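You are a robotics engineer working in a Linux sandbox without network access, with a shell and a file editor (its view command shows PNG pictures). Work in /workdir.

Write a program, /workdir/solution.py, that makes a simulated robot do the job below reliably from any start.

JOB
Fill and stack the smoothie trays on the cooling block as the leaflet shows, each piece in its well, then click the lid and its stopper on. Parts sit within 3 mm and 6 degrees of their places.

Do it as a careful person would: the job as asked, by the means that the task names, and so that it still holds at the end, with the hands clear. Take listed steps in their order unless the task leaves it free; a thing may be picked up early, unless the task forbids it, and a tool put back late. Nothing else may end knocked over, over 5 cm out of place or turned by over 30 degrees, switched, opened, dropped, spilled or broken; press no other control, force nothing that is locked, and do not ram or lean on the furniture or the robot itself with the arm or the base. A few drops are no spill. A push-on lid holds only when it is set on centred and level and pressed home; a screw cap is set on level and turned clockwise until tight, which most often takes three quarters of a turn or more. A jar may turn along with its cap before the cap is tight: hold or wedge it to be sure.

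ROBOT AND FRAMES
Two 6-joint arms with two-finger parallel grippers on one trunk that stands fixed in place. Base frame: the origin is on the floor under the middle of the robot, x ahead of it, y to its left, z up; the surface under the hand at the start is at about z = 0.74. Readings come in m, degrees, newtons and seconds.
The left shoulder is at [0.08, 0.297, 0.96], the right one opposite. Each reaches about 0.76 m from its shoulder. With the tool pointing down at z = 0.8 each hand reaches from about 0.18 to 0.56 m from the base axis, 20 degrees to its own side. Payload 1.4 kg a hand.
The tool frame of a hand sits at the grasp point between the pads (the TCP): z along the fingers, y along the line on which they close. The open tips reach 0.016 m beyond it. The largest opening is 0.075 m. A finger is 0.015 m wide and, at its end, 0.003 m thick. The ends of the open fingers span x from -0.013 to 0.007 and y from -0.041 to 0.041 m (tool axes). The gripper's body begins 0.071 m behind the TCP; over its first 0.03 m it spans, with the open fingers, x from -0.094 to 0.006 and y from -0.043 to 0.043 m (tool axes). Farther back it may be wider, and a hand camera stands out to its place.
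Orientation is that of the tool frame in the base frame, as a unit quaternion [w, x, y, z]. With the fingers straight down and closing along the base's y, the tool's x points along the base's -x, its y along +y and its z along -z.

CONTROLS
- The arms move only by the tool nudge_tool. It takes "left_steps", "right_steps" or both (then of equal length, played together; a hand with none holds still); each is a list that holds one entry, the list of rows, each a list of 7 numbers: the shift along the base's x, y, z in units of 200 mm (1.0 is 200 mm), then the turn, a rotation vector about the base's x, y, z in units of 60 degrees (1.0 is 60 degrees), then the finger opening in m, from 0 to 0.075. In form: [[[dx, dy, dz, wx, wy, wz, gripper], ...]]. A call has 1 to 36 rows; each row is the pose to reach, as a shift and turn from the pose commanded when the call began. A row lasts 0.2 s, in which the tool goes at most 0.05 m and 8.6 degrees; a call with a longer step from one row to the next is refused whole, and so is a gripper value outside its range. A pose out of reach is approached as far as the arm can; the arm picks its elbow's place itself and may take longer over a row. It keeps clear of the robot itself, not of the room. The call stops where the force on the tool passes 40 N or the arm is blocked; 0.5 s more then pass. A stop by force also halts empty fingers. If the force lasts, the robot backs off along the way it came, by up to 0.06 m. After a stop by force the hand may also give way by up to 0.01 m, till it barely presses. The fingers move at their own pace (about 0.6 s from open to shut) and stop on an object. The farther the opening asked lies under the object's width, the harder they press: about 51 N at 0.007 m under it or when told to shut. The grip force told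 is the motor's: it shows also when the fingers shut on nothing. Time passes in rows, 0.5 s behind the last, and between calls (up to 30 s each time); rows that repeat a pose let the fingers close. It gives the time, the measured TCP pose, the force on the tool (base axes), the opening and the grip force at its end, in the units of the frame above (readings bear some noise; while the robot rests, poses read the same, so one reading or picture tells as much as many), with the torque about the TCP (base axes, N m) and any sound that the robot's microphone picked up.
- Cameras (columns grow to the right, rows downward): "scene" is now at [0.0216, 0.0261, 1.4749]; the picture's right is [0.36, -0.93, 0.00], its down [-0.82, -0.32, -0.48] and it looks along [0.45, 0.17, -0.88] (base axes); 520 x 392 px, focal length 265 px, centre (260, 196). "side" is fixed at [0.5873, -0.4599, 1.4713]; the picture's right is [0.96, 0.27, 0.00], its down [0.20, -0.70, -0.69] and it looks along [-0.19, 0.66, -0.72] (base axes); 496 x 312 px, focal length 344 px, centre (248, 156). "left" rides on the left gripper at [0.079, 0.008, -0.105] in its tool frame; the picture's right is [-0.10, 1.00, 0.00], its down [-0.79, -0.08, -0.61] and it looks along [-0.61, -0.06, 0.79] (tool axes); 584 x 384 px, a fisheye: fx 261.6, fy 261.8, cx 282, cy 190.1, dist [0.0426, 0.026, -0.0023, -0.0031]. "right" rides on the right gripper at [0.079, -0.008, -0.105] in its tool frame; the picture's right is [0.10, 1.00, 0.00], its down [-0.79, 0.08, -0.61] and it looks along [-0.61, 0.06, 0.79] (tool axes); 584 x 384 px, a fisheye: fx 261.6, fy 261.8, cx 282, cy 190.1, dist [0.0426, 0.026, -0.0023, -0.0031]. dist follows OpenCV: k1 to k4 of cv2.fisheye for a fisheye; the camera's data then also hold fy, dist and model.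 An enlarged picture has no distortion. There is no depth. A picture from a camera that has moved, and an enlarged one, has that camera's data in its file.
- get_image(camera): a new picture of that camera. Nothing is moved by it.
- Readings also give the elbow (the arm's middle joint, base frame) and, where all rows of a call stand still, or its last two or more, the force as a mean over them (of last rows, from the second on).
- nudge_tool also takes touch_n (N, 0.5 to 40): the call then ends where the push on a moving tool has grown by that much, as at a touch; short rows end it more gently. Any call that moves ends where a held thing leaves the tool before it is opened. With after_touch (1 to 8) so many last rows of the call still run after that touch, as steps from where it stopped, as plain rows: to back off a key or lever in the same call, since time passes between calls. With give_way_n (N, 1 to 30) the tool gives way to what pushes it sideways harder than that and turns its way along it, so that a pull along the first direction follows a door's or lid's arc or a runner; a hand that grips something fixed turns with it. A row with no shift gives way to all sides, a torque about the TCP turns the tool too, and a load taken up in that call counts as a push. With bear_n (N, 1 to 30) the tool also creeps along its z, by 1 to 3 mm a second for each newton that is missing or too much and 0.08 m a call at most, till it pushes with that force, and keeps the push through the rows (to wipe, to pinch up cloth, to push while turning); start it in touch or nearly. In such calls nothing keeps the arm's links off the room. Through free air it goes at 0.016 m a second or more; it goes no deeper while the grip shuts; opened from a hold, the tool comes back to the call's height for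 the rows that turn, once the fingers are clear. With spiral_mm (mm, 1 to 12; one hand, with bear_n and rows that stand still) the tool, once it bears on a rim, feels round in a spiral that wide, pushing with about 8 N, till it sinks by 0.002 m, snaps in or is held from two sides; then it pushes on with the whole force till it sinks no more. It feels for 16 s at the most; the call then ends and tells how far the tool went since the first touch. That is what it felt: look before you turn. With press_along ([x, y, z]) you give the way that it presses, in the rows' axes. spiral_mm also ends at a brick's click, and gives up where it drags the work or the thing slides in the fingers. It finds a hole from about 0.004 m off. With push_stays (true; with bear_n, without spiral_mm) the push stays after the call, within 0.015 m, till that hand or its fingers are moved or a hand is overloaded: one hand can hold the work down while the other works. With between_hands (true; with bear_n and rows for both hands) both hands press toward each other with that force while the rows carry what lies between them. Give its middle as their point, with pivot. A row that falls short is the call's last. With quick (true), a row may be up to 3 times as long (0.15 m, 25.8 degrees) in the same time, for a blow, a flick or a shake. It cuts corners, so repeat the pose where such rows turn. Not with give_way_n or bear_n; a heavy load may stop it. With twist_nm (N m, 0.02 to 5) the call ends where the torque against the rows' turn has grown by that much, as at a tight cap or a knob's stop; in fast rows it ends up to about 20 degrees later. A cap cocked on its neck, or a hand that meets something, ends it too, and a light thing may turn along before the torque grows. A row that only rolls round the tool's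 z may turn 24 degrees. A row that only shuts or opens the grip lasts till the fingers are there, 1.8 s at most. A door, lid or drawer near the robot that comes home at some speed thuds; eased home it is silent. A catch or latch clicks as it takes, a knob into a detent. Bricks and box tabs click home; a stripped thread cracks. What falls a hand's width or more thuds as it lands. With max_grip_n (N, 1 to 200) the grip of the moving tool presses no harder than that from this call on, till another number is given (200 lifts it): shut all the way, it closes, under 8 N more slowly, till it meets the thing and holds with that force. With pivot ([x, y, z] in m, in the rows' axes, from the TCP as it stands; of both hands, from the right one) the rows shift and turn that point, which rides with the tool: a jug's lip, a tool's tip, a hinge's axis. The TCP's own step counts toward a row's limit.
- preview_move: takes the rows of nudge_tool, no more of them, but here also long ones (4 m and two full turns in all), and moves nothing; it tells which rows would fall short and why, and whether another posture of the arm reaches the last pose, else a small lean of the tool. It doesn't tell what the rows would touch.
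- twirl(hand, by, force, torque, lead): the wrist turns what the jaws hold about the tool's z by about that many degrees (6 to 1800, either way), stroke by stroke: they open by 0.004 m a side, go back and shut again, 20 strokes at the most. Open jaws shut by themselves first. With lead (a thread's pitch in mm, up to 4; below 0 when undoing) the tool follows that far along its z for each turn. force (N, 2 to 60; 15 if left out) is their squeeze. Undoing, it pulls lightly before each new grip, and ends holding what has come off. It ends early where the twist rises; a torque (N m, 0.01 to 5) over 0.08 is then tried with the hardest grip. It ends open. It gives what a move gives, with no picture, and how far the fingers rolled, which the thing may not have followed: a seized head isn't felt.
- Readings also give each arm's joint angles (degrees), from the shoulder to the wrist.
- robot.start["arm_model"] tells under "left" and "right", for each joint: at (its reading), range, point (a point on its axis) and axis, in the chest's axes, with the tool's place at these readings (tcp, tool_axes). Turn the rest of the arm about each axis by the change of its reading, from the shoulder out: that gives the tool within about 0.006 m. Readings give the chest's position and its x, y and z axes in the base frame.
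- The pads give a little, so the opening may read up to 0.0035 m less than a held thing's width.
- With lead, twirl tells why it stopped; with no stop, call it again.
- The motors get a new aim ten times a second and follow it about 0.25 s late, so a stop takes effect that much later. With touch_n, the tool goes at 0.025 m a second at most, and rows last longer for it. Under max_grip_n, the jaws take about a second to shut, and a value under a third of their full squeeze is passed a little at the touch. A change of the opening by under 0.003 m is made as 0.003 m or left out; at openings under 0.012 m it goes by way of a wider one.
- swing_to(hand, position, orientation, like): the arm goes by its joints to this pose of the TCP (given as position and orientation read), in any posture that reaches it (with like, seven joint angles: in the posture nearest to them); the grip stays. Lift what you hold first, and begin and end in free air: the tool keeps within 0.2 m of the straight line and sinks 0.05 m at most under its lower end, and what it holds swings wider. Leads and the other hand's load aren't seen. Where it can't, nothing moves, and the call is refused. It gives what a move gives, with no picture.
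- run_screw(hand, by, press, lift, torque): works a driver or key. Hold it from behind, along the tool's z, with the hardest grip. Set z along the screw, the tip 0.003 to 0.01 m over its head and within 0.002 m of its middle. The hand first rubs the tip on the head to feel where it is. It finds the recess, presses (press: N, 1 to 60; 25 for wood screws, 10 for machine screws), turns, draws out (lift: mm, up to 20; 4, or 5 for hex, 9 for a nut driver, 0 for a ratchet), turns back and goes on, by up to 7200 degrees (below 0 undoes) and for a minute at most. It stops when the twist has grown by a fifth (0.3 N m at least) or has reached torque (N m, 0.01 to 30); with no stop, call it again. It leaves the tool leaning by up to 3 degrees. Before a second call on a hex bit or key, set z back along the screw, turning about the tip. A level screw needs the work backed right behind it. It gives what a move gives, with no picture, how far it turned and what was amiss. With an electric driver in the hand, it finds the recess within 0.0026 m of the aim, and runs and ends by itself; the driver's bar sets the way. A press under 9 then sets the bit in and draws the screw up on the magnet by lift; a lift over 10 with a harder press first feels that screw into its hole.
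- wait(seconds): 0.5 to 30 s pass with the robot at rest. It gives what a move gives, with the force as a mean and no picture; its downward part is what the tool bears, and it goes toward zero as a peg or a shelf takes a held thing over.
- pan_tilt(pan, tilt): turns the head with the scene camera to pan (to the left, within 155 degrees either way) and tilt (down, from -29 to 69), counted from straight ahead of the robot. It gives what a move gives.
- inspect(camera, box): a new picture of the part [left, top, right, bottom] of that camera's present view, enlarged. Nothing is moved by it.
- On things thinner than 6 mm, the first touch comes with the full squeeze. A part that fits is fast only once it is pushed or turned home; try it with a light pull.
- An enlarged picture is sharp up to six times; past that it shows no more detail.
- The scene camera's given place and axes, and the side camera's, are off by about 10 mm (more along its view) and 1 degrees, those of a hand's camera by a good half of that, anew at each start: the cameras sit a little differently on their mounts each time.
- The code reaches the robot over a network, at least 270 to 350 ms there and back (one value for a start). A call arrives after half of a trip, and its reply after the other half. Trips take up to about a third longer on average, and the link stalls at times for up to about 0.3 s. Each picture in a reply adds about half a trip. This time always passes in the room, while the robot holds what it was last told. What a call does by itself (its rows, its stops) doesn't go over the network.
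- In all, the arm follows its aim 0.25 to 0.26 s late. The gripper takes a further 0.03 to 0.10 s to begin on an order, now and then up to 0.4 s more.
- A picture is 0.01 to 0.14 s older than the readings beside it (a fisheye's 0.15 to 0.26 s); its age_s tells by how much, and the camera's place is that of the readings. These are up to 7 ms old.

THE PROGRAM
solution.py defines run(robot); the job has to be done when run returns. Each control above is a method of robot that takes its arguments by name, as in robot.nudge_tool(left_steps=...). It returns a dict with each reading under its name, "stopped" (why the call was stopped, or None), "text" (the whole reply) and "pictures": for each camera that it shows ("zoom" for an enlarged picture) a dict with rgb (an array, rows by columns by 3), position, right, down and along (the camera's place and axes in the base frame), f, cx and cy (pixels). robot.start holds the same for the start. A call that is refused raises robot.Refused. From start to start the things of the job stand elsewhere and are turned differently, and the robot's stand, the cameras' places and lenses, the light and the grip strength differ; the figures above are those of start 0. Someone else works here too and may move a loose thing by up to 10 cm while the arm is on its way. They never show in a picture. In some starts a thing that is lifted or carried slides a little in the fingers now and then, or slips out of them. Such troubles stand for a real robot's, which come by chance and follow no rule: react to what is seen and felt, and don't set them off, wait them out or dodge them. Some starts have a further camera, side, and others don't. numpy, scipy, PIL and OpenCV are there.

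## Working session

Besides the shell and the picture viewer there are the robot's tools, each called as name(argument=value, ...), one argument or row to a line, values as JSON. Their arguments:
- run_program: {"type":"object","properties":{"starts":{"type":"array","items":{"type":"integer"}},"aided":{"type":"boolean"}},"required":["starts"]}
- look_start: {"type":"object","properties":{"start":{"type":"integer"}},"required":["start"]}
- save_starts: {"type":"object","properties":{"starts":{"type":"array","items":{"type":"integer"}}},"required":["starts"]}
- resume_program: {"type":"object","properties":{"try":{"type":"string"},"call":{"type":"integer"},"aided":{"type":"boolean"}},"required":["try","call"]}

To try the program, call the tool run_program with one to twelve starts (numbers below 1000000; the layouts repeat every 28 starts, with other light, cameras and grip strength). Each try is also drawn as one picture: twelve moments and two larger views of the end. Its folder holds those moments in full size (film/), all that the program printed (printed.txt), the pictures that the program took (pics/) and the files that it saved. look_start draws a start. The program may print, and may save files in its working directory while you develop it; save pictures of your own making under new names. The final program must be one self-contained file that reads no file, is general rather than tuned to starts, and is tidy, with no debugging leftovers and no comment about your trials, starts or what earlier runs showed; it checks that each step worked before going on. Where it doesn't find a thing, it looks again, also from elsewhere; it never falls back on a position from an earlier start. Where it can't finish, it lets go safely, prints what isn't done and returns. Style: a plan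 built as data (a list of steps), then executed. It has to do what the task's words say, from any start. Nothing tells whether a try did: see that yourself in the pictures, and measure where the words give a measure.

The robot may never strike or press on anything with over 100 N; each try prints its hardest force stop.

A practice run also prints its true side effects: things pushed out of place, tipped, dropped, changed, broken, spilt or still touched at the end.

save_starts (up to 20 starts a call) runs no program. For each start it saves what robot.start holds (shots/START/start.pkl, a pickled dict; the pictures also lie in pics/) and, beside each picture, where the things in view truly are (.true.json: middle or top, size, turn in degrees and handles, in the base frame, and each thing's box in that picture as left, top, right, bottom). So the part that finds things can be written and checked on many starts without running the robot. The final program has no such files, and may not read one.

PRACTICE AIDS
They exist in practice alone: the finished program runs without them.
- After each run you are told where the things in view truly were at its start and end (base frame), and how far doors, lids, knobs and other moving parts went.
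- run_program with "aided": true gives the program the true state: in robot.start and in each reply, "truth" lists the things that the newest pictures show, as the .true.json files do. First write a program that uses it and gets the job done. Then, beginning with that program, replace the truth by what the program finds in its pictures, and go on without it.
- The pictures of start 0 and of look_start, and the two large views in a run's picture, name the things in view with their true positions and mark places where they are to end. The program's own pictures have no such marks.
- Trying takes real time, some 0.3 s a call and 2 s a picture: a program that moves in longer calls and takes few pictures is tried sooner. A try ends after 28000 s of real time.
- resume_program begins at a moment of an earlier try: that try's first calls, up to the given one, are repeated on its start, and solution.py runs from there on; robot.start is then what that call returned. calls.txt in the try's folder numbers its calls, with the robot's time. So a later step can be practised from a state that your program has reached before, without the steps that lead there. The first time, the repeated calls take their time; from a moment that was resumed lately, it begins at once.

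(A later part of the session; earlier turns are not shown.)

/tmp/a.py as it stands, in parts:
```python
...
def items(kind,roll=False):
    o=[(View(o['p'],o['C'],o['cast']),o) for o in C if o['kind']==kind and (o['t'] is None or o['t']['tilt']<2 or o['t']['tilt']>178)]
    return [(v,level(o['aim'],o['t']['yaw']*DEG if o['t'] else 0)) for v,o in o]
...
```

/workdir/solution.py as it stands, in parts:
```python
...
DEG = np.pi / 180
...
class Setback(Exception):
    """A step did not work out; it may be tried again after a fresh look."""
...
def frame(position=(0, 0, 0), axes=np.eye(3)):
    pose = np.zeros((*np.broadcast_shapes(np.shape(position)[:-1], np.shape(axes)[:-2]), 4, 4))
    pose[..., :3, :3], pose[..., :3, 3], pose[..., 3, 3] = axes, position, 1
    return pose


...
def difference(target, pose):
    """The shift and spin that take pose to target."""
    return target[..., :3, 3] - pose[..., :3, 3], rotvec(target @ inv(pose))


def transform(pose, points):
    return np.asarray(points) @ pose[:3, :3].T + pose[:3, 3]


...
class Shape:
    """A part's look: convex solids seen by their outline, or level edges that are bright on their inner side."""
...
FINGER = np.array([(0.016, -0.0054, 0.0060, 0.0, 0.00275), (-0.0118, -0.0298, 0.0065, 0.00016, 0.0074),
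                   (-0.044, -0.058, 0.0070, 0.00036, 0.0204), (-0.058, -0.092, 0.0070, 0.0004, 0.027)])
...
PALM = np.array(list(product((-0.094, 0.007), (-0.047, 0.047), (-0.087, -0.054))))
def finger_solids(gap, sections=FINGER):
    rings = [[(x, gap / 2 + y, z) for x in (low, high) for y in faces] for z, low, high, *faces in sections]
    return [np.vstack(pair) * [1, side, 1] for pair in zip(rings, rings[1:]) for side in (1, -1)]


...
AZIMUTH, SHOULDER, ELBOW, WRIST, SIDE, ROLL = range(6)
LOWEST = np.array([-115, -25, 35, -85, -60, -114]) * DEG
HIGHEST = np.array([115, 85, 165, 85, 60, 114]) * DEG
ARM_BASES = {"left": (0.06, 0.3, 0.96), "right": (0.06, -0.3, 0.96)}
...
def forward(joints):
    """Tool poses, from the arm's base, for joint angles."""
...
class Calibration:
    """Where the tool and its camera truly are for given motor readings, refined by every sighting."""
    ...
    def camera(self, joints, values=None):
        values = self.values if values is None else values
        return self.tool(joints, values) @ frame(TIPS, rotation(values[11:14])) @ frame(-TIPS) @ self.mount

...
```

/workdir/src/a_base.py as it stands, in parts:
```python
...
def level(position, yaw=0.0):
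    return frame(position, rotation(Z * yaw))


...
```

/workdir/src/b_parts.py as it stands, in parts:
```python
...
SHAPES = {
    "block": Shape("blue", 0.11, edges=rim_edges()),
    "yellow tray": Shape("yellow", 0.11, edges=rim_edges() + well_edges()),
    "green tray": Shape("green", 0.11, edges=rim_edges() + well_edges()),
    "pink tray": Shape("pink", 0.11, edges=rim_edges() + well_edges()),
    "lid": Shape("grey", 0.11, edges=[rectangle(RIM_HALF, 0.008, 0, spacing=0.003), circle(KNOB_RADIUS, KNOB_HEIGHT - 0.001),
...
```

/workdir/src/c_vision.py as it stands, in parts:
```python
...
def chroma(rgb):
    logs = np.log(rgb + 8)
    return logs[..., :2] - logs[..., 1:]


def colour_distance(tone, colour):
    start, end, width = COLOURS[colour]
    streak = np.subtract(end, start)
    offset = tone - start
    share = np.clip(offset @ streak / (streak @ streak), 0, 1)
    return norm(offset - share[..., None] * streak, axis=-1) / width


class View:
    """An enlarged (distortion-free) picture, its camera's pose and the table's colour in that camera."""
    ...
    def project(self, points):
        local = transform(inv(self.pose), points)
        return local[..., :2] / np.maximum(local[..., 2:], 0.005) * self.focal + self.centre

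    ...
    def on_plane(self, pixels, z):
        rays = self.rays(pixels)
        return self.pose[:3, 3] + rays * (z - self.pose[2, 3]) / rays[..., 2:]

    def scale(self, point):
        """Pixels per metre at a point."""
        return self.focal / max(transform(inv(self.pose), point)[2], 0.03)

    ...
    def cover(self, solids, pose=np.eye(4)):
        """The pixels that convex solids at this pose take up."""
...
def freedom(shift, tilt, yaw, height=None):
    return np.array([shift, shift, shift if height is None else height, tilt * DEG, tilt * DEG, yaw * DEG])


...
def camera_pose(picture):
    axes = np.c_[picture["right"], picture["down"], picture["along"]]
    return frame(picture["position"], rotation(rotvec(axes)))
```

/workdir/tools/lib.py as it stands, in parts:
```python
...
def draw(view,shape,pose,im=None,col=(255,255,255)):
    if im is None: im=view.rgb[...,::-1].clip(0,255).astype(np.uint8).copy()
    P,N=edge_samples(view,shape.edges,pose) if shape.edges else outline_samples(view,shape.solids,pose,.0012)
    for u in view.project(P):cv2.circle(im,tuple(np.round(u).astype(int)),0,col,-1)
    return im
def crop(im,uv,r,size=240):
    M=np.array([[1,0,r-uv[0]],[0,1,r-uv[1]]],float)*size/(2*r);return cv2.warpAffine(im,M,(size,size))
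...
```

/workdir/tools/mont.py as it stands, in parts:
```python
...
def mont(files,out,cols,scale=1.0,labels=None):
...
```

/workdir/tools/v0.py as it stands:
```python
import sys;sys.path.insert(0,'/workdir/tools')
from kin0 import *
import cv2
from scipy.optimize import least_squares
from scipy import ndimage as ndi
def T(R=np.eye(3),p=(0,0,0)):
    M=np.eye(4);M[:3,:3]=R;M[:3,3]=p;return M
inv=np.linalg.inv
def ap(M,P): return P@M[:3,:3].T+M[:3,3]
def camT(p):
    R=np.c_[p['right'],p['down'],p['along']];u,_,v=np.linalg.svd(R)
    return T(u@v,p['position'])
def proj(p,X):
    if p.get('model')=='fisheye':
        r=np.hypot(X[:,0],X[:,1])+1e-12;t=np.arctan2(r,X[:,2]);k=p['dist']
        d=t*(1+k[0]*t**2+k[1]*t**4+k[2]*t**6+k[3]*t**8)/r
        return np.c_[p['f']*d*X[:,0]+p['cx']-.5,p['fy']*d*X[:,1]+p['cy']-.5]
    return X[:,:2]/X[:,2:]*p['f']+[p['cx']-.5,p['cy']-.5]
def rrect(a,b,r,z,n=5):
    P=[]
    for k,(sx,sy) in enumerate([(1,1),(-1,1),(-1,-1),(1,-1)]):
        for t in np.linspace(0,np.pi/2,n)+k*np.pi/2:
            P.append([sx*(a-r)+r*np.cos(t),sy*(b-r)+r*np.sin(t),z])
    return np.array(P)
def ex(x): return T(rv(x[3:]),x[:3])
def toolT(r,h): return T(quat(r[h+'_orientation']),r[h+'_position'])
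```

```bash
cd /workdir; cat tools/lib.py tools/mont.py tools/r; cat tools/kin0.py; ls /tmp/*.pkl
```

```text
import glob,pickle,sys,time,json
for _f in sorted(glob.glob('/workdir/src/[a-z]_*.py')): exec(compile(open(_f).read(),_f,'exec'))
from mont import mont
np.set_printoptions(precision=2,suppress=True,linewidth=190)
CAST=np.array([-.055,.04])
def draw(view,shape,pose,im=None,col=(255,255,255)):
    if im is None: im=view.rgb[...,::-1].clip(0,255).astype(np.uint8).copy()
    P,N=edge_samples(view,shape.edges,pose) if shape.edges else outline_samples(view,shape.solids,pose,.0012)
    for u in view.project(P):cv2.circle(im,tuple(np.round(u).astype(int)),0,col,-1)
    return im
def crop(im,uv,r,size=240):
    M=np.array([[1,0,r-uv[0]],[0,1,r-uv[1]]],float)*size/(2*r);return cv2.warpAffine(im,M,(size,size))
def toolT(r,h):
    q=r[h+'_orientation'];return frame(r[h+'_position'],Rotation.from_quat([*q[1:],q[0]]).as_matrix())
def survey_logs():
    for f in sorted(glob.glob('/workdir/runs/007_*/log.pkl')):
        log=pickle.load(open(f,'rb'));Zs=[]
        for n,kw,r,c in log:
            if 'left_position' in r:last=r
            if n=='get_image':tr=r['truth']
            if n=='inspect':Zs.append((kw['camera'],r['pictures']['zoom'],r.get('aim'),last))
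        yield f.split('start')[-1][:-8],log[0][2],tr,Zs
def edge_pixels(v,sh,pose,reach=.001):
    P,N=outline_samples(v,sh.solids,pose,.001) if not sh.edges else edge_samples(v,sh.edges,pose);u=v.project(P);ok=v.shows(u);u,N=u[ok],N[ok];sc=v.scale(pose[:3,3])
    o,w=edge_candidates(v,sh,u,N,reach*sc,np.clip(.0008*sc,1.5,3.5));w=w*np.exp(-.5*(o/(reach*sc))**2);i=w.argmax(1);k=np.arange(len(i));ok=w[k,i]>.4
    return (u+N*o[k,i][:,None])[ok]
def sdist(v,solids,pose,u):
    ds=[]
    for so in solids:
        px=v.project(transform(pose,so));h=px[cv2.convexHull(px.astype(np.float32),returnPoints=False)[:,0]];n=unit((np.roll(h,-1,0)-h)[:,::-1]*[1,-1])
        ds.append((u@n.T-(h*n).sum(1)).max(1))
    return np.min(ds,0)/v.scale(pose[:3,3])
MD=np.r_[[1e3]*3,[1/DEG]*3]
def dif(a,b): return np.concatenate(difference(a,b))*MD
COLS=[(255,0,0),(0,160,0),(0,0,255),(0,0,0),(200,0,200),(0,160,255),(160,160,0)]
def plot(series,xr,yr,dx,dy,size=(420,280)):
    im=np.full((size[1],size[0],3),255,np.uint8);f=lambda x,y:(int((x-xr[0])/(xr[1]-xr[0])*size[0]),int((yr[1]-y)/(yr[1]-yr[0])*size[1]))
    for x in np.arange(np.ceil(xr[0]/dx),xr[1]/dx)*dx:cv2.line(im,f(x,yr[0]),f(x,yr[1]),(220 if x else 120,)*3)
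    for y in np.arange(np.ceil(yr[0]/dy),yr[1]/dy)*dy:cv2.line(im,f(xr[0],y),f(xr[1],y),(220 if y else 120,)*3)
    for k,(xs,ys) in enumerate(series):
        for x,y in zip(xs,ys):cv2.circle(im,f(x,y),2,COLS[k%7],-1)
    return cv2.rectangle(im,(0,0),(size[0]-1,size[1]-1),0)
def bundle(solids,d,colour,items,fr,sd=3,its=4):
    """items: list of (view,pose); each view gets its own pose within fr. d in mm."""
    d=np.array(d,float);d0=d.copy();poses=[p for v,p in items]
    for it in range(its):
        sh=Shape(colour,.02,solids(d));F=[fit([v],sh,p,fr,.004) for v,p in items];poses=[f.pose for f in F];U=[edge_pixels(v,sh,p,.001) for (v,_),p in zip(items,poses)]
        for _ in range(3):
            H=np.eye(len(d))/sd**2;g=(d-d0)/sd**2;RR=[];back=[]
            for (v,p0),p,u in zip(items,poses,U):
                r,J=derivative(lambda x:sdist(v,solids(d+x[6:]*1e3),moved(p,x[:3],x[3:6]),u)/.0002,np.zeros(6+len(d)),2e-5);J[:,6:]/=1e3;w=.3/(1+r*r)
                A=J.T@(J*w[:,None]);b=J.T@(w*r);A[:6,:6]+=np.diag(fr**-2);b[:6]+=dif(p,p0)/MD/fr**2;Ai=inv(A[:6,:6]);K=A[6:,:6]@Ai
                H=H+A[6:,6:]-K@A[:6,6:];g=g+b[6:]-K@b[:6];RR.append(r);back.append((Ai@b[:6],K.T))
            st=-np.linalg.solve(H,g);d=d+st;poses=[moved(p,*(-a-K@st).reshape(2,3)) for p,(a,K) in zip(poses,back)]
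    E=np.array([dif(p,p0) for p,(v,p0) in zip(poses,items)]);print(colour,len(items),d,'res',(np.median(abs(np.concatenate(RR)))*.2).round(3),'sup',np.percentile([f.support for f in F],[10,50]),'shift',E.mean(0)[:3],E.std(0)[:3]);return d,poses
import sys,cv2,numpy as np
def mont(files,out,cols,scale=1.0,labels=None):
    ims=[cv2.imread(f) if isinstance(f,str) else f for f in files]
    ims=[cv2.resize(i,None,fx=scale,fy=scale,interpolation=cv2.INTER_AREA if scale<1 else cv2.INTER_CUBIC) for i in ims]
    h=max(i.shape[0] for i in ims);w=max(i.shape[1] for i in ims)
    rows=-(-len(ims)//cols)
    M=np.zeros((rows*h,cols*w,3),np.uint8)
    for k,i in enumerate(ims):
        y,x=k//cols*h,k%cols*w
        M[y:y+i.shape[0],x:x+i.shape[1]]=i
        l=labels[k] if labels else (files[k][-28:] if isinstance(files[k],str) else str(k))
        cv2.putText(M,l,(x+3,y+12),0,0.4,(0,0,0),3);cv2.putText(M,l,(x+3,y+12),0,0.4,(0,255,255),1)
    cv2.imwrite(out,M)
if __name__=='__main__':
    mont(sys.argv[4:],sys.argv[1],int(sys.argv[2]),float(sys.argv[3]))
#!/bin/bash
# run python (stdin or file) with tools on the path, from /workdir
cd /workdir; export PYTHONPATH=$PYTHONPATH:/workdir/tools OMP_NUM_THREADS=1 OPENBLAS_NUM_THREADS=1; exec python3 "${@:--}"
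import numpy as np, time, pickle
from scipy.spatial.transform import Rotation as Rot
def rv(v): return Rot.from_rotvec(v).as_matrix()
def lg(R): return Rot.from_matrix(R).as_rotvec()
def quat(q): return Rot.from_quat([q[1],q[2],q[3],q[0]]).as_matrix()
DOWN=np.diag([-1.,1,-1])
def ori(yaw,tilt=0,side=0):
    return rv([0,0,np.radians(yaw)])@rv([0,-np.radians(tilt),0])@rv([np.radians(side),0,0])@DOWN
IDX=[0,1,3,4,5,6]
def fk(m,q):
    R=np.eye(3);t=np.zeros(3)
    for k,i in enumerate(IDX):
        a=np.array(m['axis'][i]);a/=np.linalg.norm(a);p=np.array(m['point'][i])
        Q=rv(a*np.radians(q[k]-m['at'][i]))
        t=t+R@(p-Q@p);R=R@Q
    return R@np.array(m['tcp'])+t+[0,0,0.96],R@np.array(m['tool_axes']).T
class Rig:
    def __init__(s,robot):
        s.r=robot;s.last=robot.start;s.log=[('start',{},robot.start,None)]
        s.cmd={h:[np.array(s.last[h+'_position']),quat(s.last[h+'_orientation']),0.075] for h in('left','right')}
    def call(s,n,**k):
        t=time.time();r=getattr(s.r,n)(**k)
        r['real']=time.time()-t
        s.log.append((n,k,r,{h:list(c) for h,c in s.cmd.items()}))
        if 'left_position' in r:s.last=r
        return r
    def go(s,h,p,R=None,g=None,hold=2,step=0.035,**k):
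        p0,R0,g0=s.cmd[h];R=R0 if R is None else R;g=g0 if g is None else g
        d=np.array(p)-p0;w=lg(R@R0.T)
        n=int(max(1,np.ceil(np.linalg.norm(d)/step),np.ceil(np.degrees(np.linalg.norm(w))/7)))
        rows=[list(map(float,np.r_[d*min(1,(i+1)/n)/0.2,np.degrees(w)*min(1,(i+1)/n)/60,g])) for i in range(n+hold)]
        s.cmd[h]=[np.array(p,float),R,g]
        r=s.call('nudge_tool',**{h+'_steps':[rows]},**k)
        return r
    def show(s,h,tag=''):
        r=s.last
        print(tag,r['time_s'],'err',np.round((np.array(r[h+'_position'])-s.cmd[h][0])*1000,1),np.round(np.degrees(lg(quat(r[h+'_orientation'])@s.cmd[h][1].T)),1),'F',r[h+'_contact_force'],r[h+'_joint angles'],r['stopped'],round(r['real'],2))
    def save(s):
        pickle.dump(s.log,open('log.pkl','wb'))
L0,L1,L2,L3,L4,OFF,BEND=0.02,0.264,0.25224,0.074,0.1663,0.044,np.radians(13.76)
BASE={'left':np.array([.06,.3,.96]),'right':np.array([.06,-.3,.96])}
def ik(h,p,R):
    W=np.array(p)-OFF*R[:,0]-L4*R[:,2]-BASE[h]
    az=np.arctan2(W[1],W[0]);A=rv([0,0,-az])@R
    side=np.arcsin(A[1,2]);pit=np.arctan2(A[0,2],A[2,2])%(2*np.pi)
    roll=np.arctan2(A[1,0],A[1,1])
    r=np.hypot(W[0],W[1])-L0-L3*np.sin(pit);z=W[2]-L3*np.cos(pit)
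    c=(r*r+z*z-L1*L1-L2*L2)/(2*L1*L2)
    if abs(c)>1:return None
    e=np.arccos(c);sh=np.arctan2(r,z)-np.arctan2(L2*np.sin(e),L1+L2*c)
    return np.array([az,sh,e+BEND,pit-sh-e-BEND,side,roll])
def fk2(h,q):
    az,sh,el,wr,side,roll=q;pit=sh+el+wr;f=sh+el-BEND
    W=np.array([L0+L1*np.sin(sh)+L2*np.sin(f)+L3*np.sin(pit),0,L1*np.cos(sh)+L2*np.cos(f)+L3*np.cos(pit)])
    Z=rv([0,0,az]);R=Z@rv([0,pit,0])@rv([-side,0,0])@rv([0,0,roll])
    return BASE[h]+Z@W+OFF*R[:,0]+L4*R[:,2],R
def okq(q): return q is not None and abs(q[3])<np.radians(84) and abs(q[5])<np.radians(112) and q[2]>np.radians(40) and q[2]<np.radians(160)
def path(g,h,poses,grip=None,**k):
    p0,R0,g0=g.cmd[h];grip=g0 if grip is None else grip
    rows=[list(map(float,np.r_[(p-p0)/0.2,np.degrees(lg(R@R0.T))/60,grip])) for p,R in poses]
    g.cmd[h]=[*poses[-1],grip]
    return g.call('nudge_tool',**{h+'_steps':[rows]},**k)
def qm(g,h): return ik(h,g.last[h+'_position'],quat(g.last[h+'_orientation']))
import cv2
def T(R=np.eye(3),p=(0,0,0)):
    M=np.eye(4);M[:3,:3]=R;M[:3,3]=p;return M
def ap(M,P): return P@M[:3,:3].T+M[:3,3]
def camT(p): return T(np.c_[p['right'],p['down'],p['along']],p['position'])
def proj(p,X):
    if p.get('model')=='fisheye':
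        r=np.hypot(X[:,0],X[:,1])+1e-12;t=np.arctan2(r,X[:,2]);k=p['dist']
        d=t*(1+k[0]*t**2+k[1]*t**4+k[2]*t**6+k[3]*t**8)/r
        return np.c_[p['f']*d*X[:,0]+p['cx']-.5,p['fy']*d*X[:,1]+p['cy']-.5]
    return X[:,:2]/X[:,2:]*p['f']+[p['cx']-.5,p['cy']-.5]
def jgo(g,goals,hold=2):
    q0={h:ik(h,*g.cmd[h][:2]) for h in goals}
    for n in range(1,60):
        P={h:[fk2(h,q0[h]+(goals[h]-q0[h])*i/n) for i in range(n+1)] for h in goals}
        if all(np.linalg.norm(a[0]-b[0])<.043 and np.linalg.norm(lg(a[1]@b[1].T))<np.radians(7.5) for L in P.values() for a,b in zip(L,L[1:])):break
    P={h:L[1:]+L[-1:]*hold for h,L in P.items()}
    for s in range(0,n+hold,36):
        k={}
        for h,L in P.items():
            p0,R0,gr=g.cmd[h];k[h+'_steps']=[[list(map(float,np.r_[(p-p0)/0.2,np.degrees(lg(R@R0.T))/60,gr])) for p,R in L[s:s+36]]];g.cmd[h]=[*L[s:s+36][-1],gr]
        g.call('nudge_tool',**k)
def zoom(g,cam,P,r,rz=None):
    s=g.log[0][2];p=s['pictures'][cam]
    if cam=='scene':C=g.sceneT
    else:
        C=T(quat(g.last[cam+'_orientation']),g.last[cam+'_position'])@np.linalg.inv(T(quat(s[cam+'_orientation']),s[cam+'_position']))@camT(p)
    t=np.arange(12)*np.pi/6;r=np.ones(2)*r
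    uv=proj(p,ap(np.linalg.inv(C),np.array(P)+np.c_[r[0]*np.cos(t),r[1]*np.sin(t),0*t]));H,W=p['rgb'].shape[:2]
    box=[int(v) for v in np.r_[np.clip(uv.min(0),0,[W-20,H-20]),np.clip(uv.max(0),20,[W,H])]]
    r=g.call('inspect',camera=cam,box=box);r['aim']=np.array(P);return r
def view(g,h,P,d,roll=0,tilt=0):
    P=np.array(P);v=P-BASE[h];az=np.degrees(np.arctan2(v[1],v[0]))
    for t in range(tilt,50,3):
        R=ori(az,t)@rv([0,0,np.radians(roll)]);q=ik(h,P-d*R[:,2],R)
        if okq(q): jgo(g,{h:q});return True
    return False
PARK={'left':np.radians([110,5,100,75,0,0]),'right':np.radians([-100,5,100,75,0,0])}
def survey(g):
    jgo(g,PARK);g.call('pan_tilt',pan=12,tilt=58)
    r=g.call('get_image',camera='scene');g.sceneT=camT(r['pictures']['scene'])
    tr=r['truth'];g.tr=tr
    c=np.median([t['centre'] for t in tr if t['size'][0]<.1],0)
    zoom(g,'scene',c+[.06,.3,0],(.32,.62))
    z=zoom(g,'scene',c+[.18,0,0],(.16,.24))['pictures']['zoom']
    zoom(g,'scene',c+[-.03,0.02,0],(.16,.24))
    def back(u,v,zz):
        C=camT(z);d=C[:3,:3]@[(u-z['cx'])/z['f'],(v-z['cy'])/z['f'],1];return C[:3,3]+d*(zz-C[2,3])/d[2]
    hsv=cv2.cvtColor(z['rgb'],cv2.COLOR_RGB2HSV);m=((hsv[...,0]>104)&(hsv[...,0]<122)&(hsv[...,1]>130)).astype(np.uint8)
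    n,l,st,ce=cv2.connectedComponentsWithStats(cv2.morphologyEx(m,cv2.MORPH_OPEN,np.ones((5,5))))
    cand=[back(*ce[i],.765) for i in range(1,n) if 60<st[i,4]<1200]
    g.stopper=min(cand,key=lambda p:np.linalg.norm(p-c-[.2,-.1,0])) if cand else c+[.18,-.1,0]
    wood=((hsv[...,0]>8)&(hsv[...,0]<26)&(hsv[...,1]>85)).astype(np.uint8)
    n,l,st,ce=cv2.connectedComponentsWithStats(wood);ys,xs=np.nonzero(l==1+st[1:,4].argmax())
    hull=cv2.fillConvexPoly(np.zeros_like(wood),cv2.convexHull(np.c_[xs,ys]),1)
    d=cv2.blur(((hull>0)&(hsv[...,1]<70)).astype(np.float32),(121,121));v,u=np.unravel_index(d.argmax(),d.shape)
    g.lid=back(u,v,.757);return c
/tmp/close.pkl
/tmp/err.pkl
/tmp/lin.pkl
/tmp/obs.pkl
/tmp/obs2.pkl
/tmp/res.pkl
/tmp/scenes.pkl
```

View /workdir/start0/pics/000_side.png

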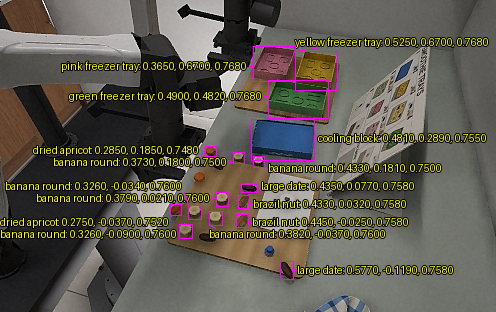

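```bash
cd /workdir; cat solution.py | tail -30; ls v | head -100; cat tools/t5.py
```

```text
    up=np.array([.4,1.3,1.1,.9,1.,.9])*DEG;dn=-np.array([.4,2.1,1.1,.9,1.,.9])*DEG
    def go(path,tag,learn=True):
        path=np.array(path);d=np.diff(np.vstack([S['q'],path]),axis=0);tot=path[-1]-S['q']
        aims=path+np.where(np.abs(tot)<.04*DEG,(up+dn)/2,np.where(d>0,up,dn))
        aims=np.vstack([(S['aim']+aims[0])/2,aims]);sh,sp=difference(forward(aims),forward(S['aim']))
        r=robot.nudge_tool(left_steps=[np.c_[sh/.2,sp/(60*DEG),[.04]*len(sh)].tolist()]);S['aim']=aims[-1];q0=S['q'];note(r,tag,path[-1])
        lag=S['aim']-S['q'];m=np.abs(tot)>=.04*DEG
        if learn:
            up[m&(tot>0)]=lag[m&(tot>0)];dn[m&(tot<0)]=lag[m&(tot<0)]
    def ease(q,n):
        s=np.arange(1,n+1)/n;return S['q']+(q-S['q'])*(s*s*(3-2*s))[:,None]
    def fine(T):
        q=S['q'].copy();fr=[0,2,3,4,5]
        for _ in range(3):
            e,J=derivative(lambda q:np.concatenate(difference(B@forward(q),T))*[1,1,1,.03,.03,.03],q);q[fr]-=np.linalg.lstsq(J[:,fr],e,rcond=None)[0]
        return q
    try:
        rng=np.random.default_rng(0)
        for i,(r,tl,ro) in enumerate([(.26,0,40),(.36,0,-80),(.44,3,0),(.52,20,60)]):
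            az=-.5;T=frame(B[:3,3]+[r*np.cos(az),r*np.sin(az),-.07])@turn(Z,az)@turn(Y,np.pi-tl*DEG)@turn(Z,ro*DEG);q=inverse(inv(B)@T)
            swing(q);note(robot.wait(seconds=.5),'wait',q)
            for k in range(50):
                while 1:
                    use=rng.random(6)<[.7,.2,.7,.7,.7,.7]
                    step=np.sign(q-S['q']+rng.normal(size=6)*DEG)*rng.uniform(.4,3.2,6)*[.5,1.3,1,1.1,1,1]*use*DEG
                    aim=S['q']+step;sh,sp=difference(forward(aim),forward(S['aim']))
                    if norm(sh)<.049 and norm(sp)<8.5*DEG and aim[3]<87*DEG:break
                r=robot.nudge_tool(left_steps=[[[*(sh/.2),*(sp/(60*DEG)),.04]]*6]);S['aim']=aim;note(r,i,step)
                if k%7==0:note(robot.wait(seconds=1),'wait',q)
    finally:pickle.dump(LOG,open('log.pkl','wb'))
a.png
b.png
# calibrated close-up views of the 007 survey -> /tmp/close.pkl
from lib import *
D=pickle.load(open('/tmp/obs2.pkl','rb'));out=[]
KIND={'banana':'banana','large':'date','dried':'apricot','brazil':'nut'}
for s,start,tr,Zs in survey_logs():
    obs,sc=D[int(s)];ks=[k for k in sc if k!='lid' and not(s=='27' and k[0]=='y')]
    e=lambda x:np.concatenate([dif(frame(x[:3],rotation(x[3:]))@sc[k][0].pose,sc[k][1]) for k in ks]);x=least_squares(e,np.zeros(6)).x;W=frame(x[:3],rotation(x[3:]))
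    R=[o for o in obs if o['h']=='right'];c=Calibration(ARM_BASES['right'],R[0]['mount']);ok=[]
    p=Zs[7][1];ov=View(Zs[0][1],W@camera_pose(p),CAST);cast=commonest_tone(chroma(from_above(ov,(.55,.1),.3,.74,.01)[0]).reshape(-1,2),CAST)
    L=W@sc['lid'][0].pose;L=fit([View(p,ov.pose,cast)],SHAPES['lid'],level((*L[:2,3],.757),yaw_of(L)),freedom(.01,.01,3,1e-5),.004).pose
    lash=np.array([.18,.09,0,0,.08,.05])*DEG;play=lambda q,qc:q-lash*np.tanh((qc-q)/(.2*DEG))
    for o in R:ok.append(c.learn(play(o['q'],o['qc']),o['M'],L if o['k']=='lid' else W@sc[o['k']][0].pose,np.diag(freedom(.0008,.2,.2)**2)))
    for cam,p,aim,last in Zs[25:35]:
        t=[t for t in tr if np.allclose(t['centre'],aim)];q=inverse(inv(c.base)@toolT(last,'right'))
        out.append(dict(s=s,p=p,C=c.camera(q),tool=c.tool(q),cast=R[0]['cast'],aim=aim if t else transform(W,aim),t=t[0] if t else None,kind=KIND[t[0]['name'].split()[0]] if t else 'stopper'))
    print(s,ok,end=' ')
pickle.dump(out,open('/tmp/close.pkl','wb'))
ims=[]
for kind,n in(('nut',6),('apricot',3),('banana',3),('stopper',12)):
    for o in [o for o in out if o['kind']==kind][::2 if kind=='stopper' else 1][:n]:
        v=View(o['p'],o['C'],o['cast']);im=crop(o['p']['rgb'][...,::-1],v.project(o['aim']),v.scale(o['aim'])*.024,280);ims.append((im*(130/im.mean())).clip(0,255).astype(np.uint8))
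mont(ims,'v/a.png',6)
# knob: radial/height scan of edge strength
acc=np.zeros((60,120));n=0
for s,(obs,sc) in D.items():
  for o in [o for o in obs if o['k']=='lid'][:6]:
    v=View(o['p'],inv(o['M']),o['cast']);g=v.rgb.sum(-1);G=np.hypot(*np.gradient(np.log(g+30))).astype(np.float32);a=np.arange(48)*np.pi/24
    z,r,t=np.meshgrid(np.arange(60)*.00025+.005,np.arange(120)*.0002,a,indexing='ij');u=v.project(np.stack([r*np.cos(t),r*np.sin(t),z],-1)).astype(np.float32)
    acc+=np.log(cv2.remap(G,u.reshape(-1,48,2),None,1)+.002).mean(1).reshape(60,120);n+=1
pk=np.argwhere((acc==ndimage.maximum_filter(acc,5)));print([(5+i*.25,round(j*.2,1),round(acc[i,j]/n,2)) for i,j in sorted(pk.tolist(),key=lambda p:-acc[tuple(p)])[:5]])
```

```bash
cd /workdir; tools/r <<'E'
from lib import *
S=pickle.load(open('/tmp/scenes.pkl','rb'));print(list(S))
d=S[list(S)[3]];print(d.keys());print([p['rgb'].shape for p in d['P']],[round(p['f']) for p in d['P']]);print(d['tr'][4]);print(d['big'].keys())
mont([p['rgb'][...,::-1] for p in d['P'][:4]],'v/a.png',2,.9)
E
```

```text
[1, 10, 11, 12, 15, 2, 21, 23, 26, 27, 7, 8, 13, 3, 4, 6, 9]
dict_keys(['full', 'P', 'C', 'cast', 'tr', 'big'])
[(392, 520, 3), (392, 520, 3), (392, 520, 3), (392, 520, 3), (392, 520, 3), (392, 520, 3), (392, 520, 3), (392, 520, 3)] [354, 938, 832, 1385, 1764, 1583, 1466, 1608]
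{'name': 'banana round', 'centre': [0.332, 0.078, 0.76], 'size': [0.031, 0.031, 0.02], 'yaw': 11.0, 'tilt': 0, 'foot_top_z': [0.75, 0.77]}
dict_keys(['block', 'yellow tray', 'green tray', 'pink tray', 'lid'])
```

View /workdir/v/a.png

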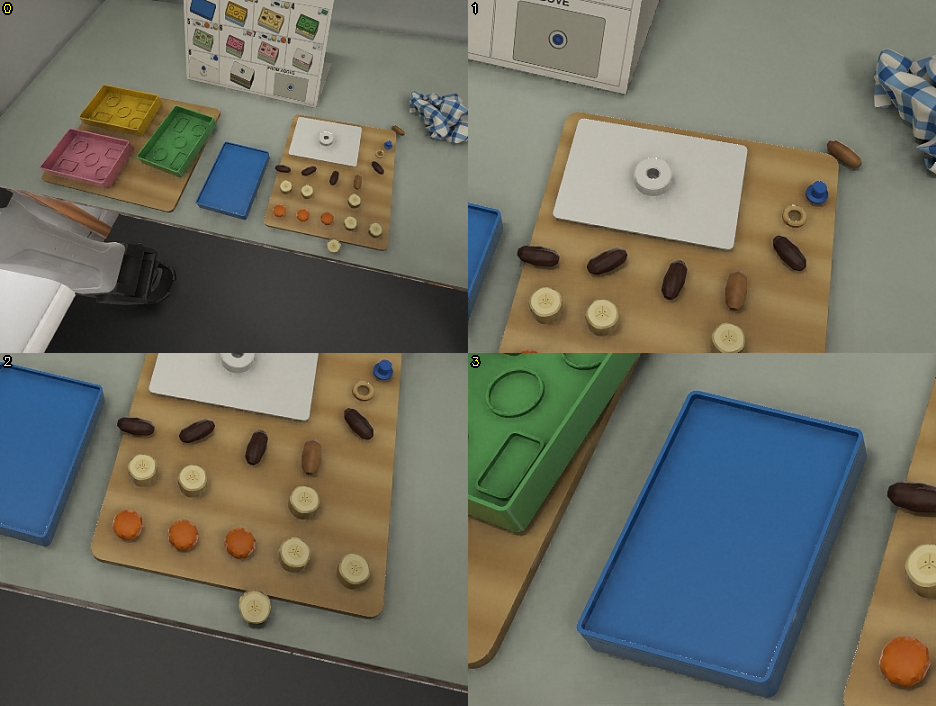

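```bash
cd /workdir; tools/r <<'E'
from lib import *
out=pickle.load(open('/tmp/close.pkl','rb'));ims=[];L=[]
sel=[o for o in out if o['t'] and o['t']['tilt']>50]+[o for o in out if o['t'] and o['t']['tilt']<5 and o['kind']=='date'][:3]+[o for o in out if o['t'] and o['t']['tilt']<5 and o['kind']=='nut'][:3]
for o in sel:
    v=View(o['p'],o['C'],o['cast']);im=crop(o['p']['rgb'][...,::-1],v.project(o['aim']),v.scale(o['aim'])*.026,200);ims.append((im*(130/im.mean())).clip(0,255).astype(np.uint8));L.append(f"{o['s']} {o['t']['tilt']} {o['t']['centre'][:2]}")
mont(ims,'v/a.png',8,1,L);print(len(ims))
E
```

```text
26
```

View /workdir/v/a.png

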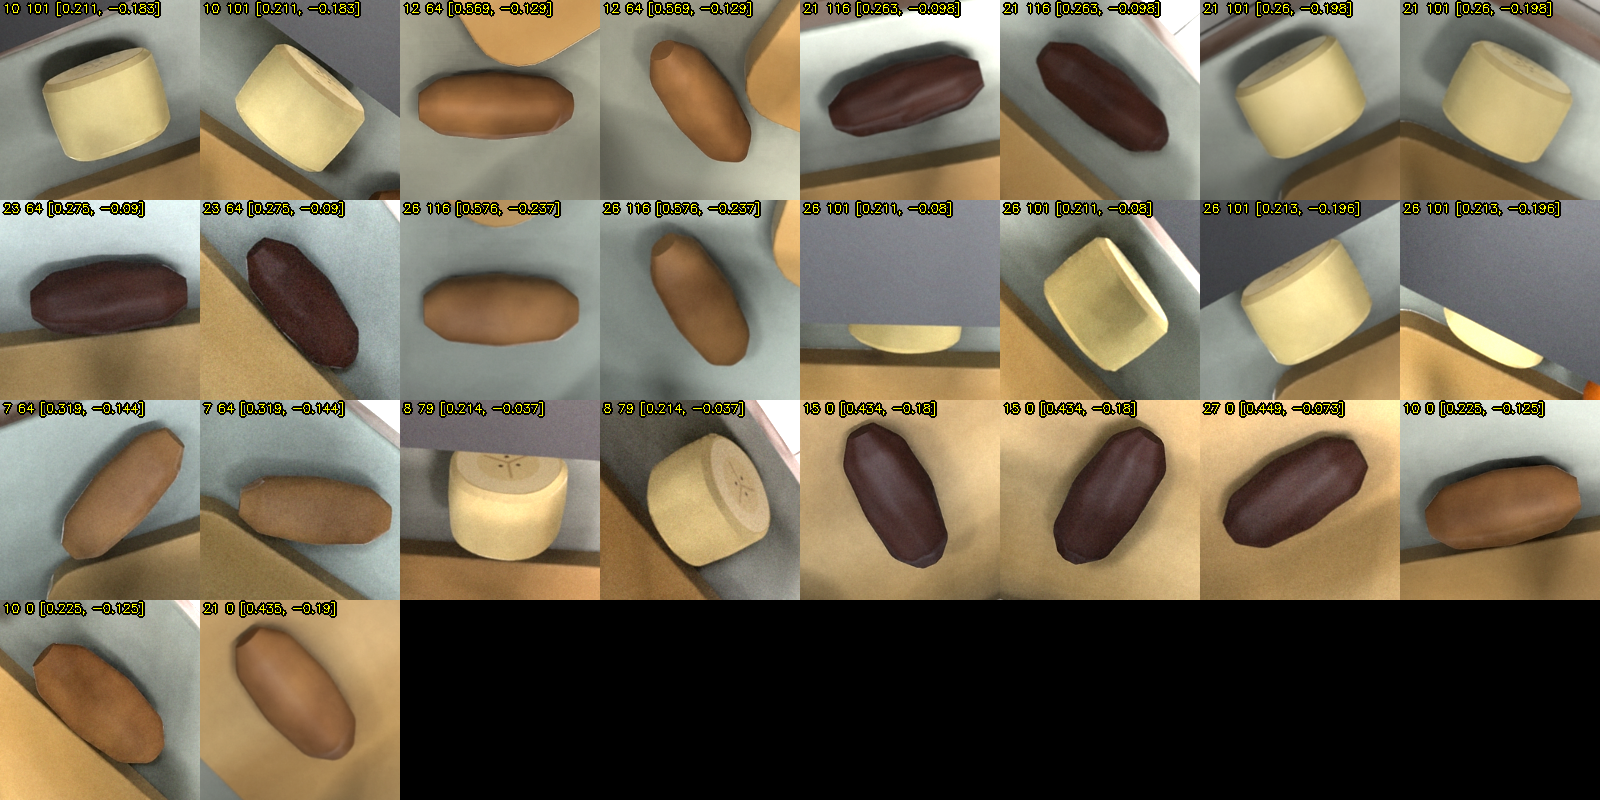

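```bash
cd /workdir; cat > src/e_arm.py <<'E'

# ---------------------------------------------------------------- cameras and arms

class Camera:
    """Takes enlarged pictures of given places."""

    def __init__(self, robot, name):
        self.robot, self.name, self.lens = robot, name, robot.start["pictures"][name]
        self.cast = np.array([-0.055, 0.04])

    def pixels(self, local):
        lens, off_axis = self.lens, norm(local[:, :2], axis=1, keepdims=True) + 1e-9
        angle = np.arctan2(off_axis, local[:, 2:]).clip(0, 1.4)
        if lens.get("model") == "fisheye":
            radius = angle * (1 + sum(k * angle ** (2 * n + 2) for n, k in enumerate(lens["dist"])))
        else:
            radius = np.tan(angle)
        return local[:, :2] / off_axis * radius * lens["f"] + [lens["cx"], lens["cy"]]

    def enlarge(self, pose, box):
        return View(self.robot.inspect(camera=self.name, box=[int(v) for v in box])["pictures"]["zoom"], pose, self.cast)

    def look(self, pose, points):
        pixels, size = self.pixels(transform(inv(pose), points)), np.array(self.lens["rgb"].shape[1::-1])
        half = np.clip((np.ptp(pixels, axis=0) / size).max(), 1 / 6, 1) * size / 2
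        middle = np.clip((pixels.min(0) + pixels.max(0)) / 2, half, size - half)
        return self.enlarge(pose, [*(middle - half), *(middle + half)])


class Arm:
    """One arm: moves in joint space against the joints' friction, and knows where its hand and camera are."""

    FRICTION = np.array([0.34, 1.07, 0.80, 0.73, 0.72, 0.69]) * DEG
    DROOP = np.array([0, -0.18, -0.12, 0, 0, 0]) * DEG
    BACKLASH = np.array([0.18, 0.09, 0, 0, 0.08, 0.05]) * DEG
    PARKED = {"left": np.array([110, 5, 100, 75, 0, 0]) * DEG, "right": np.array([-100, 5, 100, 75, 0, 0]) * DEG}

    def __init__(self, robot, side):
        self.robot, self.side, self.camera = robot, side, Camera(robot, side)
        self.links = np.zeros(6)
        self.read(robot.start)
        self.aim, self.opening = self.motors, self.gap
        self.calibration = Calibration(ARM_BASES[side], inv(self.reading) @ camera_pose(self.camera.lens))

    def read(self, reply):
        w, *xyz = reply[f"{self.side}_orientation"]
        self.reading = frame(reply[f"{self.side}_position"], Rotation.from_quat([*xyz, w]).as_matrix())
        angles, mirror = reply[f"{self.side}_joint angles"], 1 if self.side == "left" else -1
        self.motors = np.array([-mirror * angles[0], angles[1], angles[3], angles[4],
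                                mirror * (angles[5] - 90), -mirror * angles[6]]) * DEG
        self.links = np.clip(self.links, self.motors - self.BACKLASH, self.motors + self.BACKLASH)
        self.gap, self.grip_force = reply[f"{self.side}_finger_gap"], reply[f"{self.side}_finger_force"]
        return reply

    @property
    def tool(self):
        return self.calibration.tool(self.links)

    def look(self, points):
        view = self.camera.look(self.calibration.camera(self.links), points)
        fingers = view.cover(finger_solids(self.gap) + [PALM], self.tool)
        view.hidden = ndimage.binary_dilation(fingers, iterations=int(0.0008 * view.scale(self.tool[:3, 3])) + 2)
        return view

    def find_mount(self):
        """Find where the camera sits on the hand from the outline of the fingers."""
        view = self.camera.enlarge(self.calibration.mount, (182, 90, 382, 290))
        fingers = Shape("dark", 0.05, finger_solids(self.gap, FINGER[:3]))
        found = fit([view], fingers, np.eye(4), freedom(0.005, 0.6, 0.6), 0.016)
        self.calibration.mount = inv(found.pose) @ self.calibration.mount
        return found.support

    def anchor(self):
        """Command the present pose outright, so that the commanded pose is known again."""
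        pose = frame(ARM_BASES[self.side]) @ forward(self.motors)
        x, y, z, w = Rotation.from_matrix(pose[:3, :3]).as_quat().tolist()
        self.aim = self.motors
        self.read(self.robot.swing_to(hand=self.side, position=pose[:3, 3].tolist(), orientation=[w, x, y, z]))

    def nudge(self, shifts, spins, **options):
        rows = np.c_[np.divide(shifts, 0.2), np.divide(spins, 60 * DEG), [self.opening] * len(shifts)]
        return self.read(self.robot.nudge_tool(**{f"{self.side}_steps": [rows.tolist()]}, **options))

    def send(self, aims, hold=4, **options):
        """Command a run of joint aims, split into rows of allowed length, and let the arm come to rest."""
        rows = [self.aim]
        for aim in aims:
            shift, spin = difference(forward(aim), forward(rows[-1]))
            rows += list(np.linspace(rows[-1], aim, int(max(norm(shift) / 0.048, norm(spin) / (8.3 * DEG))) + 2)[1:])
        rows = np.array(rows[1:] + rows[-1:] * hold)
        for first in range(0, len(rows), 36):
            batch = rows[first:first + 36]
            reply = self.nudge(*difference(forward(batch), forward(self.aim)), **options)
            self.aim = batch[-1]
            if reply["stopped"]:
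                self.aim = self.motors
                raise Setback(f"the {self.side} arm was stopped: {reply['stopped']}")
        return reply

    def rest(self, hold=1, **options):
        """Aim every joint at where it stands, so that it neither pushes nor creeps."""
        return self.send([self.motors + self.DROOP], hold, **options)

    def follow(self, path, **options):
        """Run through joint waypoints, each joint led by its friction and the slower wrist joints a row ahead."""
        path = np.vstack([self.motors, path])
        ahead = np.vstack([path[1:], path[-1]])
        heading = ahead - np.vstack([path[0], path[:-1]])
        aims = np.hstack([path[:, :WRIST], ahead[:, WRIST:]])
        return self.send(aims + self.DROOP + self.FRICTION * np.tanh(heading / (0.03 * DEG)), **options)

    def without_shoulder(self, target, point, lever, shoulder=None):
        """Joint angles that bring a point of the tool to its target while the shoulder, which moves in jerks, stays."""
        joints, free = self.links.copy(), np.arange(6) != SHOULDER
        joints[SHOULDER] = joints[SHOULDER] if shoulder is None else shoulder
        for _ in range(3):
            poses = self.calibration.tool(joints + 1e-5 * np.eye(7, 6, -1))
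            errors = np.hstack(difference(poses @ frame(point), target @ frame(point))) * [1, 1, 1, lever, lever, lever]
            joints[free] -= np.linalg.lstsq((errors[1:] - errors[0])[free].T / 1e-5, errors[0], rcond=None)[0]
        return joints.clip(LOWEST - 3 * DEG, HIGHEST + 3 * DEG)

    def settle(self, target, point, tolerance, lever=0.02, rounds=8):
        """Creep, joint by joint, until a point of the tool is within tolerance of its target. Returns the miss."""
        lead = self.FRICTION.copy()
        for attempt in range(rounds + 1):
            wanted = self.without_shoulder(target, point, lever)
            poses = self.calibration.tool(np.vstack([self.links + np.diag(wanted - self.links), wanted]))
            shifts, spins = difference(poses @ frame(point), self.tool @ frame(point))
            *misses, miss = np.hypot(norm(shifts * [1, 1, 0.6], axis=1), lever * norm(spins, axis=1))
            if miss < tolerance or attempt == rounds:
                return miss
            way = np.sign(wanted - self.links) * (np.array(misses) >= min(0.55 * tolerance, max(misses)))
            goal = np.where(way, wanted + way * self.BACKLASH, self.motors)
            shares = np.linspace(0, 1, int(miss / 0.005) + 2)[1:, None]
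            shares = np.where(np.arange(6) < WRIST, shares, np.minimum(shares + shares[0], 1))
            self.send(self.motors + shares * (goal - self.motors) + way * lead + self.DROOP)
            lead = np.clip(lead + 0.35 * way * (goal - self.motors), 0, 3 * self.FRICTION)

    def open(self, opening):
        self.opening = float(np.clip(opening, 0, 0.075))
        self.rest(hold=3)

    def shut(self, force):
        self.opening = 0.0
        self.rest(hold=9, max_grip_n=force)
E
grep -n "finger" tools/t2.py tools/e2.py | head; sed -n 1,22p solution.py
```

```text
tools/t2.py:22:            M=inv(toolT(last,h))@camera_pose(p);f=fit([View(p,M,CAST)],Shape('dark',.05,finger_solids(last[h+'_finger_gap'],FINGER[:3])),np.eye(4),freedom(.005,.6,.6),.016);mounts[h]=inv(f.pose)@M;line+=' F%.2f'%f.support
"""Fill and stack the smoothie trays on the cooling block, then click the lid and its stopper on.

The head camera finds the parts by fitting their shapes to picture edges. Each arm is calibrated
against those parts with its hand camera, and every grasp and placement is aimed and checked by sight.
Poses are 4x4 matrices; lengths are in metres and angles in radians unless a name says otherwise.
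"""
from collections import namedtuple
from dataclasses import dataclass, field
from itertools import product

import cv2
import numpy as np
from numpy.linalg import inv, norm
from scipy import ndimage
from scipy.optimize import least_squares
from scipy.spatial.transform import Rotation

DEG = np.pi / 180
X, Y, Z = np.eye(3)


class Setback(Exception):
```

```bash
cd /workdir; cat > src/f_room.py <<'E'

# ---------------------------------------------------------------- finding things

@dataclass(eq=False)
class Thing:
    kind: str
    pose: np.ndarray
    support: float = 1.0

    @property
    def place(self):
        return self.pose[:3, 3]


def spots(view, kind, z):
    """Level poses of the patches in a view that have a small part's colour and about its size."""
    shape = SHAPES[kind]
    scale = view.scale(view.on_plane(np.array(view.hidden.shape[::-1]) / 2, z))
    tone = chroma(cv2.GaussianBlur(view.rgb, (0, 0), 0.0013 * scale)) - view.cast
    own = colour_distance(tone, shape.colour)
    rival = np.min([colour_distance(tone, colour) for colour in ("grey", "wood")], 0)
    like = ((own < np.minimum(rival, 1.6)) & ~view.hidden).astype(np.float32)
    score = cv2.GaussianBlur(like, (0, 0), 0.007 * scale) - cv2.GaussianBlur(like, (0, 0), 0.02 * scale)
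    peaks = np.argwhere((score == ndimage.maximum_filter(score, int(0.02 * scale) | 1)) & (score > 0.15))
    pixels = np.argwhere(like)[:, ::-1]
    points, found = view.on_plane(pixels, z), []
    for peak in sorted(peaks, key=lambda peak: -score[tuple(peak)]):
        centre = view.on_plane(peak[::-1], z)
        near = points[norm(points - centre, axis=1) < 0.023, :2]
        if len(near) > 5:
            along = np.linalg.eigh(np.cov(near.T))[1][:, 1]
            found.append((score[tuple(peak)],level(centre, np.arctan2(along[1], along[0]))))
    return found
E
tools/r <<'E'
from lib import *
S=pickle.load(open('/tmp/scenes.pkl','rb'))
N=dict(banana=6,date=4,apricot=3,nut=2,stopper=1);H=dict(banana=.01,date=.008,apricot=.008,nut=.008,stopper=.0085)
t0=time.time()
for s,d in S.items():
    V=[View(p,d['C'],d['cast']) for p in d['P'][1:3]];line=f'{s:2d} '
    for k in N:
        L=[]
        for v in V:
            for sc,p in spots(v,k,.755+H[k]*(k=='stopper'))[:N[k]+3]:
                F=[fit([v],SHAPES[k],frame(v.on_plane(v.project(p[:3,3]-(k=='stopper')*.005*Z),z+H[k]),p[:3,:3]),freedom(.005,.01,15,1e-5),.006) for z in(.745,)]
                f=max(F,key=lambda f:f.support);L.append((sc,f.support,f.pose[:3,3]))
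        L.sort(key=lambda e:-e[0]*e[1]);K=[]
        for e in L:
            if all(norm(e[2]-o[2])>.015 for o in K):K.append(e)
        line+=f"| {k[:3]} {min(e[0] for e in K[:N[k]]):.2f} {min(e[1] for e in K[:N[k]]):.2f}"+(f" next {K[N[k]][0]:.2f} {K[N[k]][1]:.2f}" if len(K)>N[k] else ' '*15 if len(K)==N[k] else ' MISSING       ') if K else '| none'
    print(line)
print(time.time()-t0)
E
```

```text
 1 | ban 0.61 0.24 next 0.17 0.01| dat 0.47 0.22 next 0.42 0.08| apr 0.64 0.38               | nut 0.47 0.27 next 0.48 0.06| sto 0.55 0.39 next 0.38 0.23
10 | ban 0.59 0.24               | dat 0.49 0.19               | apr 0.64 0.46               | nut 0.61 0.36 next 0.15 0.06| sto 0.57 0.54 next 0.38 0.26
11 | ban 0.62 0.34               | dat 0.50 0.31 next 0.26 0.12| apr 0.62 0.36 next 0.29 0.10| nut 0.52 0.44 next 0.51 0.30| sto 0.55 0.48 next 0.41 0.42
12 | ban 0.56 0.26               | dat 0.50 0.36               | apr 0.64 0.56               | nut 0.53 0.44 next 0.15 0.04| sto 0.56 0.56 next 0.41 0.24
15 | ban 0.57 0.34               | dat 0.49 0.37 next 0.41 0.13| apr 0.64 0.46               | nut 0.59 0.46 next 0.47 0.21| sto 0.58 0.59 next 0.50 0.38
 2 | ban 0.60 0.28 next 0.29 0.14| dat 0.49 0.32 next 0.53 0.24| apr 0.63 0.40 next 0.18 0.01| nut 0.60 0.37 next 0.58 0.38| sto 0.57 0.56 next 0.41 0.23
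21 | ban 0.62 0.21               | dat 0.50 0.34 next 0.50 0.34| apr 0.51 0.38               | nut 0.59 0.38 next 0.35 0.22| sto 0.55 0.57 next 0.38 0.24
23 | ban 0.57 0.28               | dat 0.51 0.24 next 0.42 0.12| apr 0.62 0.54               | nut 0.57 0.40 next 0.50 0.15| sto 0.54 0.62 next 0.38 0.26
26 | ban 0.58 0.20 next 0.23 0.11| dat 0.48 0.24               | apr 0.64 0.44               | nut 0.55 0.36 next 0.23 0.11| sto 0.56 0.65 next 0.46 0.28
27 | ban 0.59 0.28 next 0.28 0.04| dat 0.49 0.32 next 0.55 0.27| apr 0.65 0.33               | nut 0.60 0.33 next 0.53 0.38| sto 0.56 0.58 next 0.49 0.31
 7 | ban 0.63 0.24               | dat 0.48 0.21 next 0.20 0.09| apr 0.64 0.47               | nut 0.56 0.49 next 0.53 0.41| sto 0.56 0.54 next 0.47 0.21
 8 | ban 0.57 0.30 next 0.22 0.04| dat 0.51 0.27 next 0.41 0.36| apr 0.63 0.34               | nut 0.58 0.37 next 0.29 0.06| sto 0.56 0.61 next 0.41 0.23
13 | ban 0.55 0.36 next 0.25 0.04| dat 0.38 0.23 next 0.50 0.22| apr 0.63 0.43               | nut 0.58 0.28 next 0.43 0.17| sto 0.56 0.54 next 0.46 0.25
 3 | ban 0.57 0.26 next 0.21 0.04| dat 0.45 0.34 next 0.55 0.29| apr 0.64 0.32               | nut 0.58 0.41               | sto 0.57 0.49 next 0.48 0.25
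 4 | ban 0.63 0.27               | dat 0.50 0.23 next 0.22 0.18| apr 0.65 0.45               | nut 0.53 0.40 next 0.54 0.28| sto 0.55 0.56 next 0.37 0.31
 6 | ban 0.54 0.18 next 0.16 0.09| dat 0.46 0.20               | apr 0.64 0.35               | nut 0.49 0.19 next 0.17 0.17| sto 0.57 0.76 next 0.38 0.23
 9 | ban 0.54 0.29 next 0.27 0.02| dat 0.34 0.19 next 0.55 0.19| apr 0.61 0.39               | nut 0.59 0.37 next 0.40 0.19| sto 0.55 0.40 next 0.37 0.29
13.325958728790283
```

```bash
cd /workdir; ls src; tools/r <<'E'
from lib import *
S=pickle.load(open('/tmp/scenes.pkl','rb'))
N=dict(banana=6,date=4,apricot=3,nut=2,stopper=1);H=dict(banana=.01,date=.008,apricot=.008,nut=.008,stopper=.0085)
ims=[];LL=[]
for s in (1,2,21,27,7,13,9,6):
    d=S[s];V=[View(p,d['C'],d['cast']) for p in d['P'][1:3]]
    for k in N:
        L=[]
        for v in V:
            for sc,p in spots(v,k,.755+H[k]*(k=='stopper'))[:N[k]+3]:
                f=fit([v],SHAPES[k],frame(v.on_plane(v.project(p[:3,3]-(k=='stopper')*.005*Z),.745+H[k]),p[:3,:3]),freedom(.005,.01,15,1e-5),.006);L.append((sc,f.support,f.pose,v))
        L.sort(key=lambda e:-e[0]*e[1]);K=[]
        for e in L:
            if all(norm(e[2][:3,3]-o[2][:3,3])>.015 for o in K):K.append(e)
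        for sc,su,p,v in K[N[k]-1:N[k]+(k in('date','nut','stopper'))]:
            ims.append(crop(draw(v,SHAPES[k],p),v.project(p[:3,3]),32,160));LL.append(f'{s} {k} {sc:.2f} {su:.2f}')
mont(ims,'v/a.png',10,1,LL)
E
```

```text
a_base.py
b_parts.py
c_vision.py
d_chain.py
e_arm.py
f_room.py
```

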